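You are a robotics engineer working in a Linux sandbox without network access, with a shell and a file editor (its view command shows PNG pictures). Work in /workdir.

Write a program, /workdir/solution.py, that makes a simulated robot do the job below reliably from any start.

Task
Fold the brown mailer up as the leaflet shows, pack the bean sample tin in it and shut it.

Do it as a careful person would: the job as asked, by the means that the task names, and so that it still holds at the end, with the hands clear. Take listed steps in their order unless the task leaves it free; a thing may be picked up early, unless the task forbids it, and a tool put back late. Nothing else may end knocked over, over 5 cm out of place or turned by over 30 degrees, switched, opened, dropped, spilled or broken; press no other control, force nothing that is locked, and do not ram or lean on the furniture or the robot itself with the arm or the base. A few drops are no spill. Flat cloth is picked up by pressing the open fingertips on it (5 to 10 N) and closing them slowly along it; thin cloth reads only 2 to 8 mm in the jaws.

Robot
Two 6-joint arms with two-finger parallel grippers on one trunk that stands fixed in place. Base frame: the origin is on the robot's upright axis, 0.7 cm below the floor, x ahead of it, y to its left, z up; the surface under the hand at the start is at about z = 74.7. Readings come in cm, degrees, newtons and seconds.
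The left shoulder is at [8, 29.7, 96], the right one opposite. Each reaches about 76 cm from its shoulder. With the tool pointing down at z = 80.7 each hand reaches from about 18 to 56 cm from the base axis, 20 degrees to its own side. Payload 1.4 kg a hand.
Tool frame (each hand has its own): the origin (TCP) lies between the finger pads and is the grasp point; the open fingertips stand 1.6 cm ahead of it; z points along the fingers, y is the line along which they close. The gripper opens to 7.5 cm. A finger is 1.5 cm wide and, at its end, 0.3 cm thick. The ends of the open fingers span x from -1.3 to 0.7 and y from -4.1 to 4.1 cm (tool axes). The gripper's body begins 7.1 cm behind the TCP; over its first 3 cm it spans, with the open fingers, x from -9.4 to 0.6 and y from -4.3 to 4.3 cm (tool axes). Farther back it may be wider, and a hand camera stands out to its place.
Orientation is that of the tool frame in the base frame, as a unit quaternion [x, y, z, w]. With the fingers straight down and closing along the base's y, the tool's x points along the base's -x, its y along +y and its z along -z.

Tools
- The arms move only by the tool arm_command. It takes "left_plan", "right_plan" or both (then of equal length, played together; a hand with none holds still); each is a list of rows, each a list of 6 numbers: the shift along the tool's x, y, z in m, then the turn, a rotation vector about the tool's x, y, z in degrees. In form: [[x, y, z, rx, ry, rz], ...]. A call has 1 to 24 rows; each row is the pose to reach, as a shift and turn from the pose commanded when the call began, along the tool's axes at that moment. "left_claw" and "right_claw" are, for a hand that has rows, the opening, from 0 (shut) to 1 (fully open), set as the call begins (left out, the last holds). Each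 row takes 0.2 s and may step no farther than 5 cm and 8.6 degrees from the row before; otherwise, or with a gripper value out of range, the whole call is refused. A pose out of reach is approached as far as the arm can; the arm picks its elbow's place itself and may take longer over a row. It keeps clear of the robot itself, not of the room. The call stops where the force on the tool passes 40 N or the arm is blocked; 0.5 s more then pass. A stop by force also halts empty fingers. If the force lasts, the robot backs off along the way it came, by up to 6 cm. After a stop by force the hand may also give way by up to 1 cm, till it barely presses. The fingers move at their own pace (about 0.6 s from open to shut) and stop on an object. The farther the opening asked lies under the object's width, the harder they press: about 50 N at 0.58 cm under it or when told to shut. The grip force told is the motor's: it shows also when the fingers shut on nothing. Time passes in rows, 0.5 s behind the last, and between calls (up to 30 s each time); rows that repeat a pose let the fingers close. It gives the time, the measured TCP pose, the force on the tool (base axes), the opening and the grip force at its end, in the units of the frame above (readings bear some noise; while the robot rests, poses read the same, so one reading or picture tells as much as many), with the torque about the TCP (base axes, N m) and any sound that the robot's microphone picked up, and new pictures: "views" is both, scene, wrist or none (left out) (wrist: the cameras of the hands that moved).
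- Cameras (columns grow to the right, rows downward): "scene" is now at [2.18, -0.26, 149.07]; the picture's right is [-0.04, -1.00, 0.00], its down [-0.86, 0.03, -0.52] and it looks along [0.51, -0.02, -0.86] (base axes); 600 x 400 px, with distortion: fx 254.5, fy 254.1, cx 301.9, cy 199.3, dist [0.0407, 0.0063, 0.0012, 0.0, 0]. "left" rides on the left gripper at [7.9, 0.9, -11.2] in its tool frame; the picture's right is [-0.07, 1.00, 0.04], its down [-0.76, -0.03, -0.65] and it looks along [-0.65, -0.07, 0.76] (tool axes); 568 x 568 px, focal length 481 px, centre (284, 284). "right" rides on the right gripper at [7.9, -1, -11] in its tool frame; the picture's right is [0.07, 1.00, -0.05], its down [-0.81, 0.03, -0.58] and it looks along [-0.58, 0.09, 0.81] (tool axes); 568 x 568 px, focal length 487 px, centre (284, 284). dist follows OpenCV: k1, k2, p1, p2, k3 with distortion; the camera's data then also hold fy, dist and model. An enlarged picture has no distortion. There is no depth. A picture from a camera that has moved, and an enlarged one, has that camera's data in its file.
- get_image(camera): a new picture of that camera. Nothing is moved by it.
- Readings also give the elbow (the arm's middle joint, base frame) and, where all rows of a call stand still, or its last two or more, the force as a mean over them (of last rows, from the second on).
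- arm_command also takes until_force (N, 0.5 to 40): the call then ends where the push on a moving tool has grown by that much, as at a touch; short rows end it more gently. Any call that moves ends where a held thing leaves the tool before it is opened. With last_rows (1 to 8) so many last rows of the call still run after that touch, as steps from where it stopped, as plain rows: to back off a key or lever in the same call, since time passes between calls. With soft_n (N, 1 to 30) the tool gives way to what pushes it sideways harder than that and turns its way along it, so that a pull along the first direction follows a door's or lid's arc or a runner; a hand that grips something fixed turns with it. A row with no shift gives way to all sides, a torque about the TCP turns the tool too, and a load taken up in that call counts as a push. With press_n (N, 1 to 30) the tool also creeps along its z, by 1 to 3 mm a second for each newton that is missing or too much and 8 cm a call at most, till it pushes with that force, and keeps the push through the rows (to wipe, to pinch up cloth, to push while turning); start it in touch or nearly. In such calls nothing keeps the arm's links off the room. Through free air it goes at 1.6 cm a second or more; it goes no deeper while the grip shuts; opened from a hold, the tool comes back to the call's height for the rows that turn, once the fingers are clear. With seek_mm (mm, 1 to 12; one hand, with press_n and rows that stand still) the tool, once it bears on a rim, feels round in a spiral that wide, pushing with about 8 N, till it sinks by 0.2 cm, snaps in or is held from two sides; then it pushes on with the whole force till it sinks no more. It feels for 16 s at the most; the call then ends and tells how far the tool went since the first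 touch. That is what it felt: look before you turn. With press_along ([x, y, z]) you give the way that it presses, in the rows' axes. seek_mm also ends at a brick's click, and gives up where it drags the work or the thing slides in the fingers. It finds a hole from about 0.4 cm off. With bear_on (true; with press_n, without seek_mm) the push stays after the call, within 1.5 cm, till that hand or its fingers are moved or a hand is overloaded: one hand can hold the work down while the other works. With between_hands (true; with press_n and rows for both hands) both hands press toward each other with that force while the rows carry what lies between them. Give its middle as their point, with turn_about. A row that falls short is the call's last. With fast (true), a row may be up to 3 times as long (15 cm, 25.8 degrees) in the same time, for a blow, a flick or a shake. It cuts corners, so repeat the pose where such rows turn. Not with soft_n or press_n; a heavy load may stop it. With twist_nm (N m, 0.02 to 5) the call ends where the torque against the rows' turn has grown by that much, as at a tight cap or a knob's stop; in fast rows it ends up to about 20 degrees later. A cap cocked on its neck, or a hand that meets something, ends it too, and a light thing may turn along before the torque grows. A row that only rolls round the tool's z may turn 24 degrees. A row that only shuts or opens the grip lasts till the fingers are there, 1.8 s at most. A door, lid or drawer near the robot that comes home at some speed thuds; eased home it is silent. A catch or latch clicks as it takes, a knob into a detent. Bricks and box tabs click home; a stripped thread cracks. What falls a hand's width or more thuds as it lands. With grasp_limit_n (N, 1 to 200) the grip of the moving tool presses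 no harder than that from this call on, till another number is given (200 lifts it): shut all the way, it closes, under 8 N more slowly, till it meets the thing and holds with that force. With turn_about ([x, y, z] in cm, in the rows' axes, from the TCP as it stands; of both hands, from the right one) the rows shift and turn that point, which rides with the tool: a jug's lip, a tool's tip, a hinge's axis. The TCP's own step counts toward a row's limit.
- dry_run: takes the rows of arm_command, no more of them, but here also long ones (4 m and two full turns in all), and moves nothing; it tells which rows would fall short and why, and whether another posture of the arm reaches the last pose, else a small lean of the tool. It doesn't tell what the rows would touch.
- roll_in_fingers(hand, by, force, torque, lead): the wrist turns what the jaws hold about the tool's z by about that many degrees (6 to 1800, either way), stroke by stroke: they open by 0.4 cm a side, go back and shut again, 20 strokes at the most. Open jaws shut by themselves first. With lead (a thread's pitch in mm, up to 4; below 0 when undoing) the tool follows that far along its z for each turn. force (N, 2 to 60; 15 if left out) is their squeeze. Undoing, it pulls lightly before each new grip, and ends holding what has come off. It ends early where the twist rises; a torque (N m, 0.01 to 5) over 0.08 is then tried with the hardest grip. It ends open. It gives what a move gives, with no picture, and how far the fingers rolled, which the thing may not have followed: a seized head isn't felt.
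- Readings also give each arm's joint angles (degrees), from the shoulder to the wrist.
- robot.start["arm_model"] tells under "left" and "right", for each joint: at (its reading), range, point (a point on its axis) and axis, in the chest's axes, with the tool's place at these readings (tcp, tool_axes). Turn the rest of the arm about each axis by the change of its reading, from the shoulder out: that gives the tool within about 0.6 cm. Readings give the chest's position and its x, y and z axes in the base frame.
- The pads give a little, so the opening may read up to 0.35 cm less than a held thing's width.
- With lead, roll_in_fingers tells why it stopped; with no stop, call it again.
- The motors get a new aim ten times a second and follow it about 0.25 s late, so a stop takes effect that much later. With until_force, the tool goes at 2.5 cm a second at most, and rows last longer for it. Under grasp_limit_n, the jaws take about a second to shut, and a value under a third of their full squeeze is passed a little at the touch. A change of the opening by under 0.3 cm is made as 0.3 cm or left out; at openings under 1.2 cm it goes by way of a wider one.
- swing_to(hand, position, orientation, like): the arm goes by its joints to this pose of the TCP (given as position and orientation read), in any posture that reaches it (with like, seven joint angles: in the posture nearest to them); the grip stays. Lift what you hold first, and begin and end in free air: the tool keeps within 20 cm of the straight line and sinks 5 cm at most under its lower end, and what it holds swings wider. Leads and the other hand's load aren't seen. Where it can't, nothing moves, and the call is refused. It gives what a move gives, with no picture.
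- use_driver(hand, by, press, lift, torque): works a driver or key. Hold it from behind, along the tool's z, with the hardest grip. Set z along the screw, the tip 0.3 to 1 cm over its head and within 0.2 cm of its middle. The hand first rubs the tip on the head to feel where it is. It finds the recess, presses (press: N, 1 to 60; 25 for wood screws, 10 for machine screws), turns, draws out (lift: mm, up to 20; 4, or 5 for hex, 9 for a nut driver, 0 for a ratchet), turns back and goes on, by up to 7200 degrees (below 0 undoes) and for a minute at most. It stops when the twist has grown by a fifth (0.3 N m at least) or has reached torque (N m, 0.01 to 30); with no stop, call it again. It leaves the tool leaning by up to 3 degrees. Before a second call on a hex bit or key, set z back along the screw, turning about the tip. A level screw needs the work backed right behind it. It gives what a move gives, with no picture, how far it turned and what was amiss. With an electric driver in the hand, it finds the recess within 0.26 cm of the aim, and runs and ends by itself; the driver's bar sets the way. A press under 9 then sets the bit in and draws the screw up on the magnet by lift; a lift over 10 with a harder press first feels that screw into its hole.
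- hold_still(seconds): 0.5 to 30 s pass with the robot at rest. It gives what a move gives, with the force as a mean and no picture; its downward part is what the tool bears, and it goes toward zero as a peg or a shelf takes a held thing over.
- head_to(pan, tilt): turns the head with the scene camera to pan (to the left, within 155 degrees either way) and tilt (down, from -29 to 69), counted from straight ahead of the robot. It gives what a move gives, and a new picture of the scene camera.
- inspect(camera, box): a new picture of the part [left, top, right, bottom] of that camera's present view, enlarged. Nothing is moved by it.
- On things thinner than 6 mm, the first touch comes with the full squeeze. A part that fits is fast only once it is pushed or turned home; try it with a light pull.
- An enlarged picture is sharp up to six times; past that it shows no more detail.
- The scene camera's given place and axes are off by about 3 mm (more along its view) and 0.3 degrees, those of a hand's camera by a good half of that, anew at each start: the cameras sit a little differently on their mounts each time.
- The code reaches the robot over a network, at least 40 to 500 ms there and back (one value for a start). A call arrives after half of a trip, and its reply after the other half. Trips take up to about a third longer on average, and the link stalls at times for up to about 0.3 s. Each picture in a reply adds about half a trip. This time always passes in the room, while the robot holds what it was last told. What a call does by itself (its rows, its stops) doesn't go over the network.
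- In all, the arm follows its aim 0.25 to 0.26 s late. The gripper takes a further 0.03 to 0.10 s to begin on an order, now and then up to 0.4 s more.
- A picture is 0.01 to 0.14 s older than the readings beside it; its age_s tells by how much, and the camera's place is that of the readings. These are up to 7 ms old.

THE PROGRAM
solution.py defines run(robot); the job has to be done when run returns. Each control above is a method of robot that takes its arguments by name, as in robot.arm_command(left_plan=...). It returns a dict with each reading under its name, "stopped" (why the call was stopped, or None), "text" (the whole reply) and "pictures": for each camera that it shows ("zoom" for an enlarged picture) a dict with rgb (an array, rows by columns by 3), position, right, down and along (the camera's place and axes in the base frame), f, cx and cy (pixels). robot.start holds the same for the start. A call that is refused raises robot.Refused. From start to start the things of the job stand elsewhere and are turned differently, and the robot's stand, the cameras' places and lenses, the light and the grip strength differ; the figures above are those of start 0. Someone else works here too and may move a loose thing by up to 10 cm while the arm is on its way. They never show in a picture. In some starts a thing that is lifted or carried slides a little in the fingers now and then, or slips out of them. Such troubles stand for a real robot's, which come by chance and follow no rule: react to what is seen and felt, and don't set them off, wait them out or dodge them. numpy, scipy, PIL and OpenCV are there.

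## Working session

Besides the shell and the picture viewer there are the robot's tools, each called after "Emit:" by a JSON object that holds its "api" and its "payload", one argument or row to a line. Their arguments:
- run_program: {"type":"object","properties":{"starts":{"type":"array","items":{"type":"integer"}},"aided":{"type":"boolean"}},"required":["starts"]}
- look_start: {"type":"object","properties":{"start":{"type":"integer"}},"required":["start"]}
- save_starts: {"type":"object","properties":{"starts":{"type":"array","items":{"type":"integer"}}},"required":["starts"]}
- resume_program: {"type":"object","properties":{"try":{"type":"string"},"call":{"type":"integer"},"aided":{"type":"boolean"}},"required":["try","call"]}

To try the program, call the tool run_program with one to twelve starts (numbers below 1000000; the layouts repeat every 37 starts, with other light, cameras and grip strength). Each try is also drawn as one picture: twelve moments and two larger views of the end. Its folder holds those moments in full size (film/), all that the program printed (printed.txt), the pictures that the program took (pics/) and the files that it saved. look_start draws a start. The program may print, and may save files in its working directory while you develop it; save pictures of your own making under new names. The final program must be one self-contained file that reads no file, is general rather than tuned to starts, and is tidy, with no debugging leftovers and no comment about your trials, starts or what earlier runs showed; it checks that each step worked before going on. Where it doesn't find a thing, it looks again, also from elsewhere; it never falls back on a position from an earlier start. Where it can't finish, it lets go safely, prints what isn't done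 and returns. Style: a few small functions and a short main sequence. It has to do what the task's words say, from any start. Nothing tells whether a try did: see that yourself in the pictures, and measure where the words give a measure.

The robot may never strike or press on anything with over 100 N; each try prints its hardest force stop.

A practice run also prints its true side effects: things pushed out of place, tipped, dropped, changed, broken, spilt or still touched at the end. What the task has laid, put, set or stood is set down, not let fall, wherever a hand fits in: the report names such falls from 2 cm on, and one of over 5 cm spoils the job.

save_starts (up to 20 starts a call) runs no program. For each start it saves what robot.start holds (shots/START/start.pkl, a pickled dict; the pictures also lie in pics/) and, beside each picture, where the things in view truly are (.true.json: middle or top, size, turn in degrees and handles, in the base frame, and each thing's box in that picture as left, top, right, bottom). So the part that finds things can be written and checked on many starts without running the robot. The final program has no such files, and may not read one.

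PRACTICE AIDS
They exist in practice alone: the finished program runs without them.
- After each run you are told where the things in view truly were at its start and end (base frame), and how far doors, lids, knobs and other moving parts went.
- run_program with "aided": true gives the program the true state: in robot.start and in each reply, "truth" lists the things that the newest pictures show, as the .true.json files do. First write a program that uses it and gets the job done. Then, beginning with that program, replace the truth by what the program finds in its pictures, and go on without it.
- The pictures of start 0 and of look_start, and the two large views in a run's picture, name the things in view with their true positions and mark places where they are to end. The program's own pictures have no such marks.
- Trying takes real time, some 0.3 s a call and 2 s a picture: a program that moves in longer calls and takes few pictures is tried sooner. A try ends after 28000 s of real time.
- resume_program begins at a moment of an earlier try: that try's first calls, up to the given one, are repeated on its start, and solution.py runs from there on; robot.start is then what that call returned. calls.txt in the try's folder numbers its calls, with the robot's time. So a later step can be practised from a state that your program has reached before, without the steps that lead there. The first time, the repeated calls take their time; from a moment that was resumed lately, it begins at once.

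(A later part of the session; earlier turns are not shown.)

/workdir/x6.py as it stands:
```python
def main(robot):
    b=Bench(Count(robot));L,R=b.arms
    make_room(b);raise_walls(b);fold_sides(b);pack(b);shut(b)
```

```bash
cd /workdir && wc -l m[1-9]_*.py xd.py x6.py && cat m1_geom.py m2_motion.py
```

```text
   148 m1_geom.py
   159 m2_motion.py
   129 m3_model.py
   222 m4_vision.py
   109 m4_wision.py
   168 m5_bench.py
   268 m6_skills.py
   155 m6_tidy.py
   297 m7_steps.py
   125 m8_shut.py
   194 m9_main.py
   116 xd.py
     3 x6.py
  2093 total
"""Fold the brown mailer as its leaflet shows, pack the bean sample tin and shut it.

Lengths are in cm, angles in degrees, forces in N. A hand's position is that of its fingertips.
The mailer's own axes: U to its right, V towards its lid, Z up, from the table under its middle.
"""
import re
from collections import namedtuple
from contextlib import suppress
from itertools import islice, product, starmap

import cv2
import numpy as np
from scipy.ndimage import map_coordinates
from scipy.optimize import least_squares
from scipy.spatial import ConvexHull
from scipy.spatial.distance import cdist
from scipy.spatial.transform import Rotation

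U, V, Z = np.eye(3)
NIL, NOTHING = np.zeros(3), np.zeros((0, 4))
Pose = namedtuple('Pose', 'p R force', defaults=[NIL])


class Failed(Exception):
    """A step could not be done."""


# ---------------------------------------------------------------- geometry

def sin(a):
    return np.sin(np.radians(a))


def cos(a):
    return np.cos(np.radians(a))


def atan(y, x):
    return np.degrees(np.arctan2(y, x))


def norm(v):
    return np.linalg.norm(v, axis=-1)


def unit(v):
    return np.asarray(v, float) / norm(v)[..., None]


def turn(vector):
    return cv2.Rodrigues(np.radians(np.asarray(vector, float)))[0]


def turn_of(R):
    return Rotation.from_matrix(R).as_rotvec(degrees=True)


def axes(z, x):
    """The orientation with this z axis whose x axis is nearest to x."""
    z = unit(z)
    y = unit(np.cross(z, x))
    return np.column_stack([np.cross(y, z), y, z])


def between(a, b, count):
    """So many even steps from pose a to pose b, without a itself."""
    swing = turn_of(a.R.T @ b.R)
    return [Pose(a.p + k * (b.p - a.p), a.R @ turn(k * swing), a.force + k * (b.force - a.force))
            for k in np.arange(1, count + 1) / count]


def step_count(a, b, shift, angle):
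    return int(max(norm(b.p - a.p) / shift, norm(turn_of(a.R.T @ b.R)) / angle, norm(b.force - a.force) / 4)) + 1


# ---------------------------------------------------------------- the arms

UPPER_ARM, FOREARM, WRIST, ELBOW_BEND = 26.4, 25.22, 7.39, 14.1
TOOL = np.array([4.4, 0, 18.4])
TCP_TO_TIP = 1.6
MOUNT_FRONT, MOUNT_TOP, MOUNT_SHADOW = 15.5, 89.3, 22
JOINT_LOW = np.array([-148, -88, 2, -88, 2, -118])
JOINT_HIGH = np.array([173, 118, 175, 88, 178, 118])


def shoulder(side):
    return np.array([6, 30 * side, 96.])


def inverse(side, p, R):
    """Joint angles for a pose, and how far they are from the nearest limit."""
    d = p - R @ TOOL - shoulder(side)
    heading = atan(d[1], d[0])
    out, across, _ = turn(heading * Z).T
    pitch = atan(R[:, 2] @ out, R[2, 2]) % 360
    yaw = np.degrees(np.arcsin(np.clip(R[:, 2] @ across, -1, 1)))
    r, h = d @ out - 2 - WRIST * sin(pitch), d[2] - WRIST * cos(pitch)
    fold = (r * r + h * h - UPPER_ARM ** 2 - FOREARM ** 2) / (2 * UPPER_ARM * FOREARM)
    elbow = np.degrees(np.arccos(np.clip(fold, -1, cos(14))))
    lift = atan(r, h) - atan(FOREARM * sin(elbow), UPPER_ARM + FOREARM * cos(elbow))
    x = cos(pitch) * out - sin(pitch) * Z
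    q = np.array([-side * heading, lift, elbow + ELBOW_BEND, pitch - lift - elbow - ELBOW_BEND,
                  90 + side * yaw, side * atan(x @ R[:, 1], x @ R[:, 0])])
    return q, min(*(q - JOINT_LOW), *(JOINT_HIGH - q), 5 * (UPPER_ARM + FOREARM - np.hypot(r, h)), 5 * (d @ out - 8))


def forward(side, q):
    """Position and orientation at these joint angles, with the joints' places and axes."""
    out, across, _ = turn(-side * q[0] * Z).T
    pitch = q[1:4].sum()
    slopes = np.array([90, q[1], q[1] + q[2] - ELBOW_BEND, pitch, pitch + 90])[:, None]
    links = sin(slopes) * out + cos(slopes) * Z
    places = shoulder(side) + np.cumsum([NIL, *links[:4] * [[2], [UPPER_ARM], [FOREARM], [WRIST]], NIL], 0)
    R = np.column_stack([links[4], across, links[3]]) @ turn(side * (90 - q[4]) * U) @ turn(-side * q[5] * Z)
    return (places[-1] + R @ TOOL, R, places,
            np.array([-side * Z, across, across, across, -side * links[4], -side * R[:, 2]]))


def hand_balls(gap):
    """Balls (x, y, z, radius) that make up a gripper and its camera, in the hand's axes."""
    finger = [(0, .15, .5, .5), (0, .3, 1.5, .6), (-1.3, .3, 1.5, .6), *((x, .45, 3, .75) for x in (-.1, -1.5, -2.8)),
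              *((x, 1, 5, 1.1) for x in (-.5, -2.5, -4.6)), *((x, 1.4, 7, 1.5) for x in (-.8, -3.2, -5.6, -8))]
    return np.array([(x, s * (gap / 2 + y), -back, r) for s in (1, -1) for x, y, back, r in finger]
                    + [(x, y, -9.1, 1.9) for x in (-1, -4.4, -7.8) for y in (-3, 0, 3)]
                    + [(-4.4, 0, -back, 3.1) for back in (12, 15, 18.4)]
                    + [(1, 0, -13.5, 1.3), (4, 0, -13.5, 1.3), (7.9, 0, -12.7, 2.5)])


SHUT_HAND = hand_balls(0)


def arm_balls(side, q, gap):
    p, R, places, spins = forward(side, q)
    hand = SHUT_HAND.copy()
    hand[:26, 1] += np.sign(hand[:26, 1]) * gap / 2
    hand[:, :3] = p + hand[:, :3] @ R.T
    limb = [*np.linspace(places[2], places[3], 6), places[4] + 5.5 * side * spins[4]]
    return np.vstack([hand, np.column_stack([limb, [6.5, 5, 4.5, 4.5, 4.5, 4.5, 4.4]])])


def ball_gap(some, others):
    return (cdist(some[:, :3], others[:, :3]) - some[:, 3:] - others[:, 3]).min(initial=99)



def mount_gap(balls):
    x, _, z, r = balls.T
    return min(np.hypot(np.maximum(x - MOUNT_FRONT, 0), np.maximum(z - MOUNT_TOP, 0)) - r) - 1.5

STIFFNESS = np.radians([80, 80, 80, 10, 10, 10]) * 100
FRICTION = np.array([.42, 1.65, 1.0, 1.4, 1.1, 1.0])
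PLAY, FLEX = np.array([.16, .1, 0, .15, .22, .33]), .06
USUAL_ERRORS = -.45 * np.isin(np.arange(24), (8, 9))
ERROR_SPREAD = np.repeat([2.5, 2.5, .3, .3, .6, .2, .15, .2], 3)
MID_JOINTS = np.array([25, 35, 75, 65, 90, 0])


class Arm:
    """One soft arm: where it truly is, and what to command so that it gets to a pose."""

    def __init__(self, name, side, reading):
        self.name, self.side = name, side
        self.errors, self.friction, self.sag = USUAL_ERRORS, FRICTION, np.zeros(6)
        self.load, self.contact, self.unsure = NOTHING, NIL, False
        self.take(reading)
        self.command = self.read
        self.goal = self.pose()

    def take(self, reading):
        R = Rotation.from_quat(reading[self.name + '_orientation']).as_matrix()
        self.read = Pose(reading[self.name + '_position'] + TCP_TO_TIP * R[:, 2], R)
        self.gap = reading[self.name + '_finger_gap']
        self.q = inverse(self.side, *self.read[:2])[0]

    def dead_band(self, q):
        return self.friction * [1, np.clip(.6 + .65 * sin(q[1]), .5, 1.3), 1, 1, 1, 1]

    def lag(self):
        return inverse(self.side, *self.command[:2])[0] - self.q + self.sag

    def link_angles(self):
        free = np.clip(self.lag(), -FRICTION, FRICTION)
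        return self.q - PLAY * free / FRICTION - FLEX * (self.lag() - free)

    def corrected(self, q, errors):
        """The true pose at these angles; errors are joint zeros, joint gains, the shoulder's shift and tilt."""
        p, R = forward(self.side, q + errors[:6] + errors[6:12] * (q - MID_JOINTS) / 50)[:2]
        tilt = turn(errors[15:18])
        return Pose(tilt @ (p - shoulder(self.side)) + shoulder(self.side) + errors[12:15], tilt @ R)

    def pose(self):
        return self.corrected(self.link_angles(), self.errors)

    def angles_for(self, pose):
        back, root = turn(-self.errors[15:18]), shoulder(self.side)
        q, margin = inverse(self.side, back @ (pose.p - self.errors[12:15] - root) + root, back @ pose.R)
        return q - self.errors[:6] - self.errors[6:12] * (q - MID_JOINTS) / 50, margin

    def balls(self, pose, gap=None):
        load = np.column_stack([pose.p + self.load[:, :3] @ pose.R.T, self.load[:, 3]])
        return np.vstack([arm_balls(self.side, inverse(self.side, *pose[:2])[0], self.gap if gap is None else gap), load])

    def body(self):
        """The arm's balls where it is and where it is told to be, with a wide berth round the forearm."""
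        balls = np.vstack([self.balls(self.pose()), self.balls(self.command)])
        return balls + (balls > 4) * [0, 0, 0, 5]

    def learn_friction(self, rests):
        """Fit each joint's friction and sag to how far it trailed its command at these rests."""
        bands = np.array([self.dead_band(q) * np.sign(lag) * (abs(lag) > .4 * self.dead_band(q)) for q, lag in rests])
        lags = np.array([lag for _, lag in rests]) * (bands != 0)
        terms = [np.column_stack([band, band != 0]) for band in bands.T]
        scale, bias = np.transpose([np.linalg.solve(A.T @ A + np.eye(2), A.T @ extra)
                                    for A, extra in zip(terms, (lags - bands).T)])
        self.friction, self.sag = self.friction * (1 + scale), self.sag - bias

    def strain(self, q, force):
        p, R, places, spins = forward(self.side, q)
        return np.cross(spins, p + R @ self.contact - places) @ force / STIFFNESS

    def commands(self, path):
        """Poses to command along a path: each joint leads by its friction and by the force wanted."""
        last, way, found = None, np.zeros(6), []
        for pose in path:
            q = self.angles_for(pose)[0]
            strain = self.strain(q, pose.force)
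            q = q + FLEX * strain
            way, last = way if last is None else np.clip(.7 * way + (q - last) / .08, -1, 1), q
            lead = way * self.dead_band(q) + strain
            q = np.clip(q + lead + PLAY * np.clip(lead / FRICTION, -1, 1) - self.sag, JOINT_LOW, JOINT_HIGH)
            found.append(Pose(*forward(self.side, q)[:2], pose.force))
        return found

    def rows(self, commands):
        p, R, _ = self.command
        return [[*((R.T @ (c.p - TCP_TO_TIP * c.R[:, 2] - p) + TCP_TO_TIP * Z) / 100).tolist(),
                 *turn_of(R.T @ c.R).tolist()] for c in commands]


def in_rows(aims):
    """The aims for one or both arms after the first, with steps between them no longer than a row may be."""
    rows = aims[:1]
    for aim in aims[1:]:
        count = max(step_count(a, b, 4.6, 8.4) for a, b in zip(rows[-1], aim))
        rows += zip(*(between(a, b, count) for a, b in zip(rows[-1], aim)))
    return rows[1:]


class Rig:
    """The robot with both arms."""

    def __init__(self, robot):
        self.robot = robot
        self.arms = self.left, self.right = Arm('left', 1, robot.start), Arm('right', -1, robot.start)
        self.reply, self.clicks = robot.start, 0

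    def take(self, reply):
        self.reply = reply
        self.clicks += sum(line.count('click') for line in reply['text'].split('\n') if 'heard' in line)
        for arm in self.arms:
            arm.take(reply)
        return reply

    def move(self, ways, step=2.5, gap=None, **options):
        """Lead each arm of ways through its poses, in step with the other. False if they were stopped."""
        paths = {arm: [arm.goal if arm.goal.force.any() else arm.pose()] for arm in ways}
        for k in range(max(map(len, ways.values()))):
            goals = {arm: way[min(k, len(way) - 1)] for arm, way in ways.items()}
            count = max(step_count(paths[arm][-1], goals[arm], step, 2 + 1.5 * step) for arm in ways)
            for arm in ways:
                paths[arm] += between(paths[arm][-1], goals[arm], count)
                arm.goal = goals[arm]
        for path in paths.values():
            path.insert(-1, between(*path[-2:], 4)[2])
        aims = list(zip(*(arm.commands(paths[arm])[1:] for arm in ways)))
        if gap is not None:
            options[next(iter(ways)).name + '_claw'] = min(1., gap / 7.5)
        while aims:
            aims = in_rows([[arm.command for arm in ways]] + aims)
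            if self.send(dict(zip(ways, zip(*aims[:24]))), options):
                aims = aims[24:]
            elif (slip := re.search(r'row (\d+).*left the tool', self.reply['text'])) and not any(len(arm.load) for arm in ways):
                aims = aims[int(slip[1]) - 1:]
            else:
                return False
        return True

    def send(self, commands, options):
        plans = {arm.name + '_plan': arm.rows(poses) for arm, poses in commands.items()}
        reply = self.take(self.robot.arm_command(**plans, **options))
        short = re.search(r'(\w+) hand out of reach.*?row (\d+)', reply['text'])
        for arm, poses in commands.items():
            arm.command = poses[int(short[2]) - 1 if short else -1]
        if not (reply['stopped'] or short):
            return True
        for arm in self.arms:
            arm.command, arm.unsure = arm.read if reply['stopped'] or short[1] == arm.name else arm.command, True
        return False

    def swing(self, arm, q):
        """Go to these joint angles through free air; after that the commanded pose is known for sure."""
        pose = Pose(*forward(arm.side, q)[:2])
        self.take(self.robot.swing_to(hand=arm.name, position=(pose.p - TCP_TO_TIP * pose.R[:, 2]).tolist(),
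                                      orientation=Rotation.from_matrix(pose.R).as_quat().tolist(),
                                      like=np.insert(q, 2, 0).tolist()))
        arm.command, arm.goal, arm.unsure = pose, arm.pose(), False
```

```bash
cd /workdir && cat m5_bench.py m6_skills.py
```

```text
# ---------------------------------------------------------------- the bench

PARKED = np.array([-60, -15, 95, 72, 90, 0])


class Bench(Rig):
    """The robot with all that it knows of the table, the leaflet, the mailer and the tin."""

    def __init__(self, robot):
        super().__init__(robot)
        self.mailer = Mailer([0, 0, TABLE_GUESS, 0])
        self.tin = self.station = self.edge = self.wide = self.palette = self.holder = self.grip = self.held = None
        self.fence, self.locked, self.tops, self.last_folds = NOTHING, set(), {}, dict(self.mailer.folds)
        self.random = np.random.default_rng(0)

    def inland(self, points):
        """How far points lie from the table's edge."""
        return (points @ self.edge[0] - self.edge[1]).min(-1)

    def things(self):
        return np.vstack([self.fence, tin_balls(self.tin), self.mailer.balls()])

    def other(self, arm):
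        return self.left if arm is self.right else self.right

    def near_and_far(self):
        """The arm on whose side the mailer lies, and the other."""
        return self.arms if self.mailer.local(shoulder(0))[0] > 0 else self.arms[::-1]

    def room(self, arm, pose, things, touching=False):
        """The least distance of the arm from these things, the robot's mount and the table."""
        balls = arm.balls(pose)
        _, _, z, r = balls.T
        return min(ball_gap(balls, things), mount_gap(balls), (z - r)[r > 1.2 * touching].min() - self.mailer.place[2])

    def route(self, arm, goal):
        """A way through free air, even in the joints, with detours as far as they are needed."""
        other = self.other(arm)
        things = np.vstack([self.things(), other.body() + [0, 0, 0, 2]])
        ends = np.array([arm.link_angles(), arm.angles_for(goal)[0]])
        rooms = [min(3, self.room(arm, pose, things) - .3) for pose in (arm.pose(), goal)]
        for attempt in range(600 * (arm.angles_for(goal)[1] > -2)):
            detour = self.random.normal(size=(2, 6)) * [1, 1, 1, 1, .6, 1] + [0, -1, 0, 0, 0, 0]
            knots = np.linspace(*ends, 4) + np.pad(detour, ((1, 1), (0, 0))) * min(attempt / 5, 25)
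            knots[1:3] = np.clip(knots[1:3], JOINT_LOW + [8, 8, 40, 8, 8, 8], JOINT_HIGH - 8)
            way = [arm.corrected(q, arm.errors) for a, b in zip(knots, knots[1:])
                   for q in np.linspace(a, b, int(max(abs(b - a) / [3, 3, 3, 5, 5, 6])) + 2)[1:]]
            if all(arm.angles_for(pose)[1] > -8 and self.room(arm, pose, things) >
                   min(3, *(r + norm(pose.p - end.p) / 6 for r, end in zip(rooms, (way[0], goal)))) for pose in way):
                return way
        raise Failed(f'the {arm.name} hand finds no free way')

    def travel(self, arm, goal, gap=None, **options):
        arm.contact = NIL
        if gap is not None and abs(gap - arm.gap) > .3:
            self.move({arm: [arm.goal]}, gap=gap)
        if not self.move({arm: self.route(arm, goal)}, step=4.4, **options):
            raise Failed(f'the {arm.name} hand was stopped on its way')

    def park(self, *arms):
        for arm in arms:
            home = arm.corrected(PARKED, arm.errors)
            if arm.unsure and inverse(arm.side, *arm.read[:2])[1] < 5 or self.reply[arm.name + '_joint angles'][3] < ELBOW_BEND:
                print('  UNSTICK', arm.name, arm.q)
                self.swing(arm, next(q for q, margin in map(arm.angles_for, self.route(arm, home)) if margin > 10))
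            if max(abs(arm.q - PARKED)) > 6:
                self.travel(arm, home)
            if arm.unsure or max(abs(arm.lag())) > 4:
                print('  SWING', arm.name, arm.lag())
                self.swing(arm, PARKED)

    def look_wide(self, pan=12, tilt=56):
        self.wide = self.take(self.robot.head_to(pan=pan, tilt=tilt))['pictures']['scene']
        return self.wide

    def look_close(self, point, width):
        half = np.array([width / 2, width / 3]) * self.wide['f'] / ((point - self.wide['position']) @ self.wide['along'])
        middle = np.clip(project(self.wide, point), half, [600, 400] - half)
        box = np.r_[middle - half, middle + half].astype(int).tolist()
        self.seen = self.robot.inspect(camera='scene', box=box)
        return self.seen['pictures']['zoom']

    def look_from(self, arm):
        return true_picture(arm, self.robot.get_image(camera=arm.name)['pictures'][arm.name])


GAZES = (12, 56), (-15, 56), (35, 58), (10, 45)
BLANK_CORNERS = [(s * u, v, 0) for u, v in ((17, -8), (17, 8), (12, 14), (10, 25)) for s in (1, -1)]


def find_blank(bench, height_spread=.001):
    for gaze in GAZES:
        place = spot_blank(bench.look_wide(*gaze), bench.mailer.place[2])
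        if place is not None:
            pic = bench.look_close(Mailer(place).world(6 * V), 80)
            place, support = fit_blank(pic, place, height_spread)
            if support > 120:
                bench.mailer, bench.palette = Mailer(place), learn_palette(pic, Mailer(place))
                return
    raise Failed('the flat mailer was not found')


def survey(bench):
    """Find the blank, the table's edge, the leaflet and the tin."""
    bench.move({arm: [Pose(*forward(arm.side, q)[:2]) for q in np.linspace(arm.q, [arm.q[0], *PARKED[1:]], 4)]
                for arm in bench.arms}, step=4)
    bench.park(*bench.arms)
    find_blank(bench, 1.5)
    bench.edge, bench.fence = map_table(bench.wide, bench.mailer)
    find_tin(bench)


def find_tin(bench):
    """Look for the tin from the head, and then behind the mailer from the right hand."""
    def views():
        for gaze in GAZES[:2]:
            for place in spot_tin(bench.look_wide(*gaze), table):
                yield bench.look_close(place[:3] + TIN[2] * Z, 34), place
        for pose in viewpoints(bench, bench.right, 5, [(22, 4, 0), (19, 15, 0), (15, 26, 0), (4, 22, 0)]):
            bench.travel(bench.right, pose)
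            pic = bench.look_from(bench.right)
            yield from product([pic], spot_tin(pic, table))
    table, bench.tin = bench.mailer.place[2], None
    bench.tin = next((place for place in starmap(fit_tin, views()) if place is not None), None)
    bench.park(bench.right)
    if bench.tin is None:
        raise Failed('the tin was not found')


def find_both(bench):
    find_blank(bench)
    find_tin(bench)


def viewpoints(bench, arm, count, spots):
    """Poses, as unlike each other as can be, from which the hand's camera sees these spots in the mailer's axes."""
    things, found = bench.things(), []
    for _ in range(1500):
        lean, tilt, roll, distance = bench.random.uniform([-5, -10, -110, 25], [35, 50, 110, 32])
        R = turn(-lean * V) @ turn(-arm.side * tilt * U) @ axes(-Z, -U) @ turn(roll * Z)
        spot = bench.mailer.world(bench.random.choice(spots))
        pose = Pose(spot - R @ ([7.9, 0, -12.7] + distance * unit([-.4, 0, 1])), R)
        q, margin = arm.angles_for(pose)
        if margin > 10 and bench.inland(spot) > 5 and spot[0] > 26 and bench.room(arm, pose, things) > 4.5:
            found.append((q / [15, 20, 25, 25, 20, 50], pose))
    chosen = [min(found, key=lambda view: norm(view[0] - np.mean([q for q, _ in found], 0)))]
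    while len(chosen) < count:
        chosen.append(max(found, key=lambda view: min(norm(view[0] - q) for q, _ in chosen)))
    return [pose for _, pose in chosen[:1] + sorted(chosen[1:], key=lambda view: view[0][5])]


def calibrate(bench, arm, count):
    """Learn how the arm truly stands at its readings, from its camera's pictures of the flat blank."""
    for _ in range(3):
        rests, views, mailer = [], [], bench.mailer
        for pose in viewpoints(bench, arm, count, BLANK_CORNERS):
            bench.travel(arm, pose)
            bench.take(bench.robot.hold_still(seconds=.5))
            rests.append((arm.q, arm.lag()))
            views.append(take_view(arm, mailer, bench.robot.get_image(camera=arm.name)['pictures'][arm.name]))
        bench.park(arm)
        arm.learn_friction(rests)
        find_blank(bench)
        print('  calibrated', arm.name, bench.mailer.place - mailer.place)
        if max(abs(bench.mailer.place - mailer.place)) < .4 and fit_arm(arm, views) > count / 2:
            return
    raise Failed(f'the {arm.name} arm could not be calibrated')

# ---------------------------------------------------------------- handling card

def tip(point, z, x=-V, force=NIL):
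    return Pose(np.array(point, float), axes(z, x), np.array(force, float))


def slant(right, front=0):
    """The way the fingers point when the hand leans so far to the right and to the front."""
    return unit([-sin(right) * cos(front), sin(front), -cos(right) * cos(front)])


def shifted(pose, by, force=NIL):
    return Pose(pose.p + by, pose.R, np.array(force, float))


def backed(pose, by=7):
    return shifted(pose, -by * pose.R[:, 2])


def reach(bench, arm, pose, gap=0):
    bench.travel(arm, bench.mailer.hand(pose), gap)


def bracing(grip, pose):
    """The holding hand's pose that takes up half of the other hand's sideways push."""
    return grip._replace(force=grip.force - .55 * pose.force * (U + V))


def stroke(bench, arm, poses, step=1., **options):
    """Lead a hand through poses that are given in the mailer's axes."""
    ways = {arm: poses}
    if bench.grip is not None:
        ways[bench.other(arm)] = [bench.grip if bench.held == 'ears' else bracing(bench.grip, pose) for pose in poses]
    if not bench.move({arm: list(map(bench.mailer.hand, way)) for arm, way in ways.items()}, step, **options):
        raise Failed(f'the {arm.name} hand was stopped')


def withdraw(bench, arm, *shifts):
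    """Stop pushing, and go by these shifts along the mailer's axes."""
    now = Pose(bench.mailer.local(arm.pose().p), turn(-bench.mailer.place[3] * Z) @ arm.pose().R)
    stroke(bench, arm, [shifted(now, by) for by in np.cumsum([NIL, *shifts], 0)], 1.5)


def pinch(bench, arm, pose, thickness):
    stroke(bench, arm, [pose] * 5, gap=0, grasp_limit_n=200)
    note(bench, 'pinched %.2f' % arm.gap, arm)
    if not .7 * thickness - .11 < arm.gap < thickness + .3:
        raise Failed(f'the card is not in the {arm.name} fingers')


def first_good(options, ease):
    """The first of these options whose ease reaches 1, or else the best one."""
    tried = []
    for option in options:
        tried.append((ease(option), option))
        if tried[-1][0] >= 1:
            break
    return max(tried, key=lambda pair: pair[0])[1]


def leeway(bench, arm, way):
    """How freely the arm can be led through these poses: 1 is ample, 0 is at a limit."""
    things, way = np.vstack([bench.fence, bench.other(arm).body()]), list(map(bench.mailer.hand, way))
    return min(min(arm.angles_for(pose)[1] / 9, inverse(arm.side, *command[:2])[1] / 7, mount_gap(arm.balls(command)) / 1.5,
                   ball_gap(arm.balls(command), things) / 1.5) for pose, command in zip(way, arm.commands(way)))


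HOLD_LEANS = (15, 10), (15, 25), (15, -10), (22, 0), (30, 10), (30, 25), (30, -10), (36, -3), (15, 40), (45, 10), (45, -10), (42, 25)


def blunt(R):
    """Whether shut fingers so turned press with both tips; with one tip under the other they pick up thin sheets."""
    return abs(R[2, 1]) < .53


def hold(bench, arm, spots, way, force, swept=NOTHING):
    """Press the card down at one of these spots, clear of the other hand's way."""
    other, hand = bench.other(arm), bench.mailer.hand
    hardest = max(way, key=lambda pose: norm(pose.force[:2]))
    way = list(map(hand, way))
    passing = np.vstack([other.balls(pose, 2) for pose in (way + other.commands(way))[::-1 - len(way) // 6]]) + [0, 0, 0, 1]
    things = np.vstack([bench.things(), swept, passing])

    def ease(grip):
        commands = arm.commands([hand(grip), hand(bracing(grip, hardest))])
        margin = min(arm.angles_for(hand(grip))[1], *(inverse(arm.side, *c[:2])[1] for c in commands)) / 4 - 1
        if margin < 0 or bench.inland(hand(grip).p) < 1.5 or max(norm(c.p - hand(grip).p) for c in commands) > 13.5:
            return -9
        balls = np.vstack([arm.balls(c) for c in commands])
        room = min(1, margin, bench.room(arm, hand(grip), things, True), ball_gap(balls, passing), mount_gap(balls))
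        return room - 4 * (1 + grip.force[2] / force)
    hands = [axes(slant(-arm.side * right, front), turn(roll * Z) @ -V) for (right, front), roll in
             product(HOLD_LEANS, (0, 30, -30, 60, -60, 90, -90))]
    grip = first_good((Pose(np.array((*spot, CARD)[:3]), R, -force * share * Z)
                       for share, R, spot in product((1, .85, .72, .6), filter(blunt, hands), spots)), ease)
    print('  hold', grip.p[:2], grip.R[:, 2], grip.R[:, 0], round(grip.force[2]), round(ease(grip), 1))
    if ease(grip) < -4:
        raise Failed(f'the {arm.name} hand finds no hold')
    bear_down(bench, arm, grip)


def bear_down(bench, arm, grip):
    reach(bench, arm, shifted(grip, 2.5 * Z))
    stroke(bench, arm, [shifted(grip, NIL), grip])
    bench.holder, bench.grip = arm, grip


def let_go(bench, upright=False):
    arm, grip, held = bench.holder, bench.grip, bench.held
    bench.holder = bench.grip = bench.held = None
    if held == 'front':
        bench.mailer.folds['front'] = 90 if upright else 48
        grip = front_grip(arm, max(60, bench.mailer.folds['front']))
    if held in ('front', 'side'):
        stroke(bench, arm, [shifted(grip, NIL, -6 * Z)])
        stroke(bench, arm, [shifted(grip, NIL)], gap=4)
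    withdraw(bench, arm, -5.5 * (held in ('front', 'side')) * grip.R[:, 2], 3 * Z)


Edge = namedtuple('Edge', 'panel spot R push bend')


def prying(mailer, edge, angle, extra=0):
    bend = edge.bend * min(1, angle / 18) + extra
    return pushing(mailer, edge.panel, angle, (*edge.spot, 0), edge.R, bend, edge.push)


def pry(bench, arm, edge, top):
    """Butt the fingertips against a panel's free edge and carry it up by friction. Gives the angle reached."""
    mailer, out = bench.mailer, PANELS[edge.panel].out
    start = prying(mailer, edge, 0)
    seat = Z if bench.inland(mailer.world(start.p)) > 0 else Z / 8
    reach(bench, arm, shifted(start, 1.8 * out + 3 * Z))
    stroke(bench, arm, [shifted(start, off * out, -down * seat - inward * out) for off, down, inward in
                        ((1.2, 0, 0), (1.2, 4, 0), (.1, 4, 7), (.1, 8, 3), (.1, 6, edge.push), (0, 0, edge.push))], .7)
    reached, extra = -9, 1
    while extra < 8:
        finger = mailer.local(arm.pose().p)
        angle = mailer.angle_of(edge.panel, finger)
        miss = (finger - prying(mailer, edge, angle).p) @ out
        print('%.0f' % angle, end=' ')
        if abs(miss) > 1.5:
            break
        reached, extra = angle, extra + .5 * (angle < reached + 1)
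        if reached > top:
            break
        stroke(bench, arm, [prying(mailer, edge, max(angle, 0) + 4, extra)], .15)
    withdraw(bench, arm, (3 + 6 * (1 - cos(min(reached, 90)))) * out)
    note(bench, 'pried')
    return reached


def pushing(mailer, name, angle, point, R, force, inward=0):
    """The pose that pushes on this point of a panel when that is folded so far."""
    mailer = mailer.bent(name, angle)
    along, up = mailer.ways(name)
    return Pose(mailer.folded(name, np.array(point, float)), R, force * up - inward * along)


def touching(mailer, name, spot, R, force=0):
    """The pose at which the shut fingers, with their tips over this spot of a panel's face, just touch it."""
    frame = mailer.folded(name, np.array([spot, NIL, U, V, -Z if spot[2] else Z]))
    point, ways = frame[0], frame[2:] - frame[1]
    balls = SHUT_HAND[:, :3] @ (ways @ R).T + (*spot[:2], 0)
    aside = (balls[:, :2] @ RIMS[name][:, :2].T + RIMS[name][:, 2]).max(1, initial=0)
    over = aside < SHUT_HAND[:, 3]
    off = max(balls[over, 2] + np.sqrt(SHUT_HAND[over, 3] ** 2 - aside[over] ** 2))
    return Pose(point - off * ways[2], R, force * ways[2]), off


def cheapest_path(costs, steps):
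    """One choice from each row of costs, such that they are least together with the steps between them."""
    total, links = costs[0], []
    for row in costs[1:]:
        links.append((total + steps).argmin(1))
        total = (total + steps).min(1) + row
    path = [total.argmin()]
    for link in links[::-1]:
        path.insert(0, link[path[0]])
    return path


def plan_fold(bench, arm, name, spots, states, doors):
    """Hands' orientations for pushing on these spots of a panel through these states of the mailer.

    They keep clear of all else, and in the states numbered by doors the hand can be drawn back."""
    hands = np.array([axes(slant(-arm.side * out, front), -V + Z) @ turn(roll * Z) for out, front, roll in
                      product(range(-15, 76, 15), range(-15, 61, 15), range(-120, 121, 20))])

    def strain(pose, things, least):
        margin = arm.angles_for(pose)[1]
        return 99 if margin < least else max(0, 12 + least - margin) / 5 + 2 * max(0, 2 - bench.room(arm, pose, things, True))

    def cost(k, R, things):
        pose, off = touching(states[k], name, spots[k], R)
        found = 99 if off > 5 or pose.p[2] < .2 else off + strain(bench.mailer.hand(pose), things, 6)
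        return found + (k in doors and found < 99 and strain(bench.mailer.hand(backed(pose)), things, 1))
    costs, fixed = [], np.vstack([bench.fence, tin_balls(bench.tin), bench.other(arm).body()])
    for k, state in enumerate(states):
        things = np.vstack([fixed, state.balls(set(PANELS) - set(family(name)))])
        costs.append([cost(k, R, things) for R in hands])
    path = cheapest_path(np.array(costs), 4 * np.expm1(3 - np.einsum('aij,bij->ab', hands, hands)))
    print('  plan', name, np.array([row[k] for row, k in zip(costs, path)]), [(k // 78 * 15 - 15, k // 13 % 6 * 15 - 15, k % 13 * 20 - 120) for k in map(int, path[::len(path) // 2 - 1 or 1])])
    if max(row[k] for row, k in zip(costs, path)) > 15:
        raise Failed(f'the {arm.name} hand has no room at the {name}')
    return hands[path]


Sweep = namedtuple('Sweep', 'name way out rest')


def plan_sweep(bench, arm, name, spot, top, rest, force, by=None, give=None, start=None):
    """Plan to fold a crease to the top angle by a spot of its panel, or of the one named, while another gives way.

    With start, the fingers begin on that spot and slide over to the other."""
    mailer, now, start, by = bench.mailer, bench.mailer.folds[name], np.array(start or spot, float), by or name
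    way, radius = np.sign(top - now), (start - PANELS[name].hinge) @ PANELS[name].out
    angles = np.linspace(now - way * (1.5 + 70 / radius), top, int(abs(top - now) / 14) + 3)
    spots = start + np.clip(way * (angles - now - 10) / 55, 0, 1)[:, None] * (spot - start)
    forces = force * np.clip(way * (angles - now) / (12 + .8 * max(0, now)), 0, 1)
    states = [mailer.bent(name, angle) for angle in angles]
    for (state, spot, force), (kin, stiffness) in product(zip(states, spots, forces), (give or {}).items()):
        lever = state.folded(by, spot) - state.folded(kin, PANELS[kin].hinge)
        state.folds[kin] += np.cross(lever, force * state.ways(by)[1]) @ np.cross(*state.ways(kin)) / stiffness
    out = max(0, np.argmin(abs(angles - rest)) - 1)
    hands = plan_fold(bench, arm, by, spots, states, (0, out))
    return Sweep(name, [touching(state, by, *push)[0] for state, *push in zip(states, spots, hands, forces)], out, rest)


def sweep(bench, arm, plan):
    """Push a panel as planned, let it spring back to its rest, and draw the fingers off it."""
    name, way, out, rest = plan
    reach(bench, arm, backed(way[0]))
    stroke(bench, arm, way[:1], 1.5)
    follow(bench, arm, way[1:] + way[-1:])
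    note(bench, 'top', arm)
    bench.mailer.folds[name] = rest
    stroke(bench, arm, eased(way[:out:-1]) + [backed(way[out], 0), backed(way[out])], 1.5)


def eased(way):
    return [pose._replace(force=pose.force / 2) for pose in way]


def follow(bench, arm, way, watched=U + V + Z, until=lambda finger: False):
    """Go through poses one by one, and push harder or softer wherever the fingers trail or run ahead."""
    extra = NIL
    for pose in way:
        arm.goal = arm.pose()._replace(force=arm.goal.force)
        stroke(bench, arm, [shifted(pose, NIL, pose.force + extra)], .7)
        finger = bench.mailer.local(arm.pose().p)
        miss = (pose.p - finger) * watched
        extra = np.clip(extra + .9 * np.clip(miss, -1.2, 1.2), -3.5, 3.5)
        trace(bench, arm, extra)
        if until(finger):
            return
        if norm(miss) > 2.8:
            raise Failed(f'the {arm.name} hand strayed from its way')


def push_through(bench, arm, way, slack):
    """Go slowly through poses at which the fingers bear on the card, and see that they get to each."""
    for pose in way:
        stroke(bench, arm, [pose], .35)
        note(bench, 'push', arm)
        if norm(bench.mailer.local(arm.pose().p) - pose.p) > slack:
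            raise Failed(f'the {arm.name} fingers slid off the card')
```

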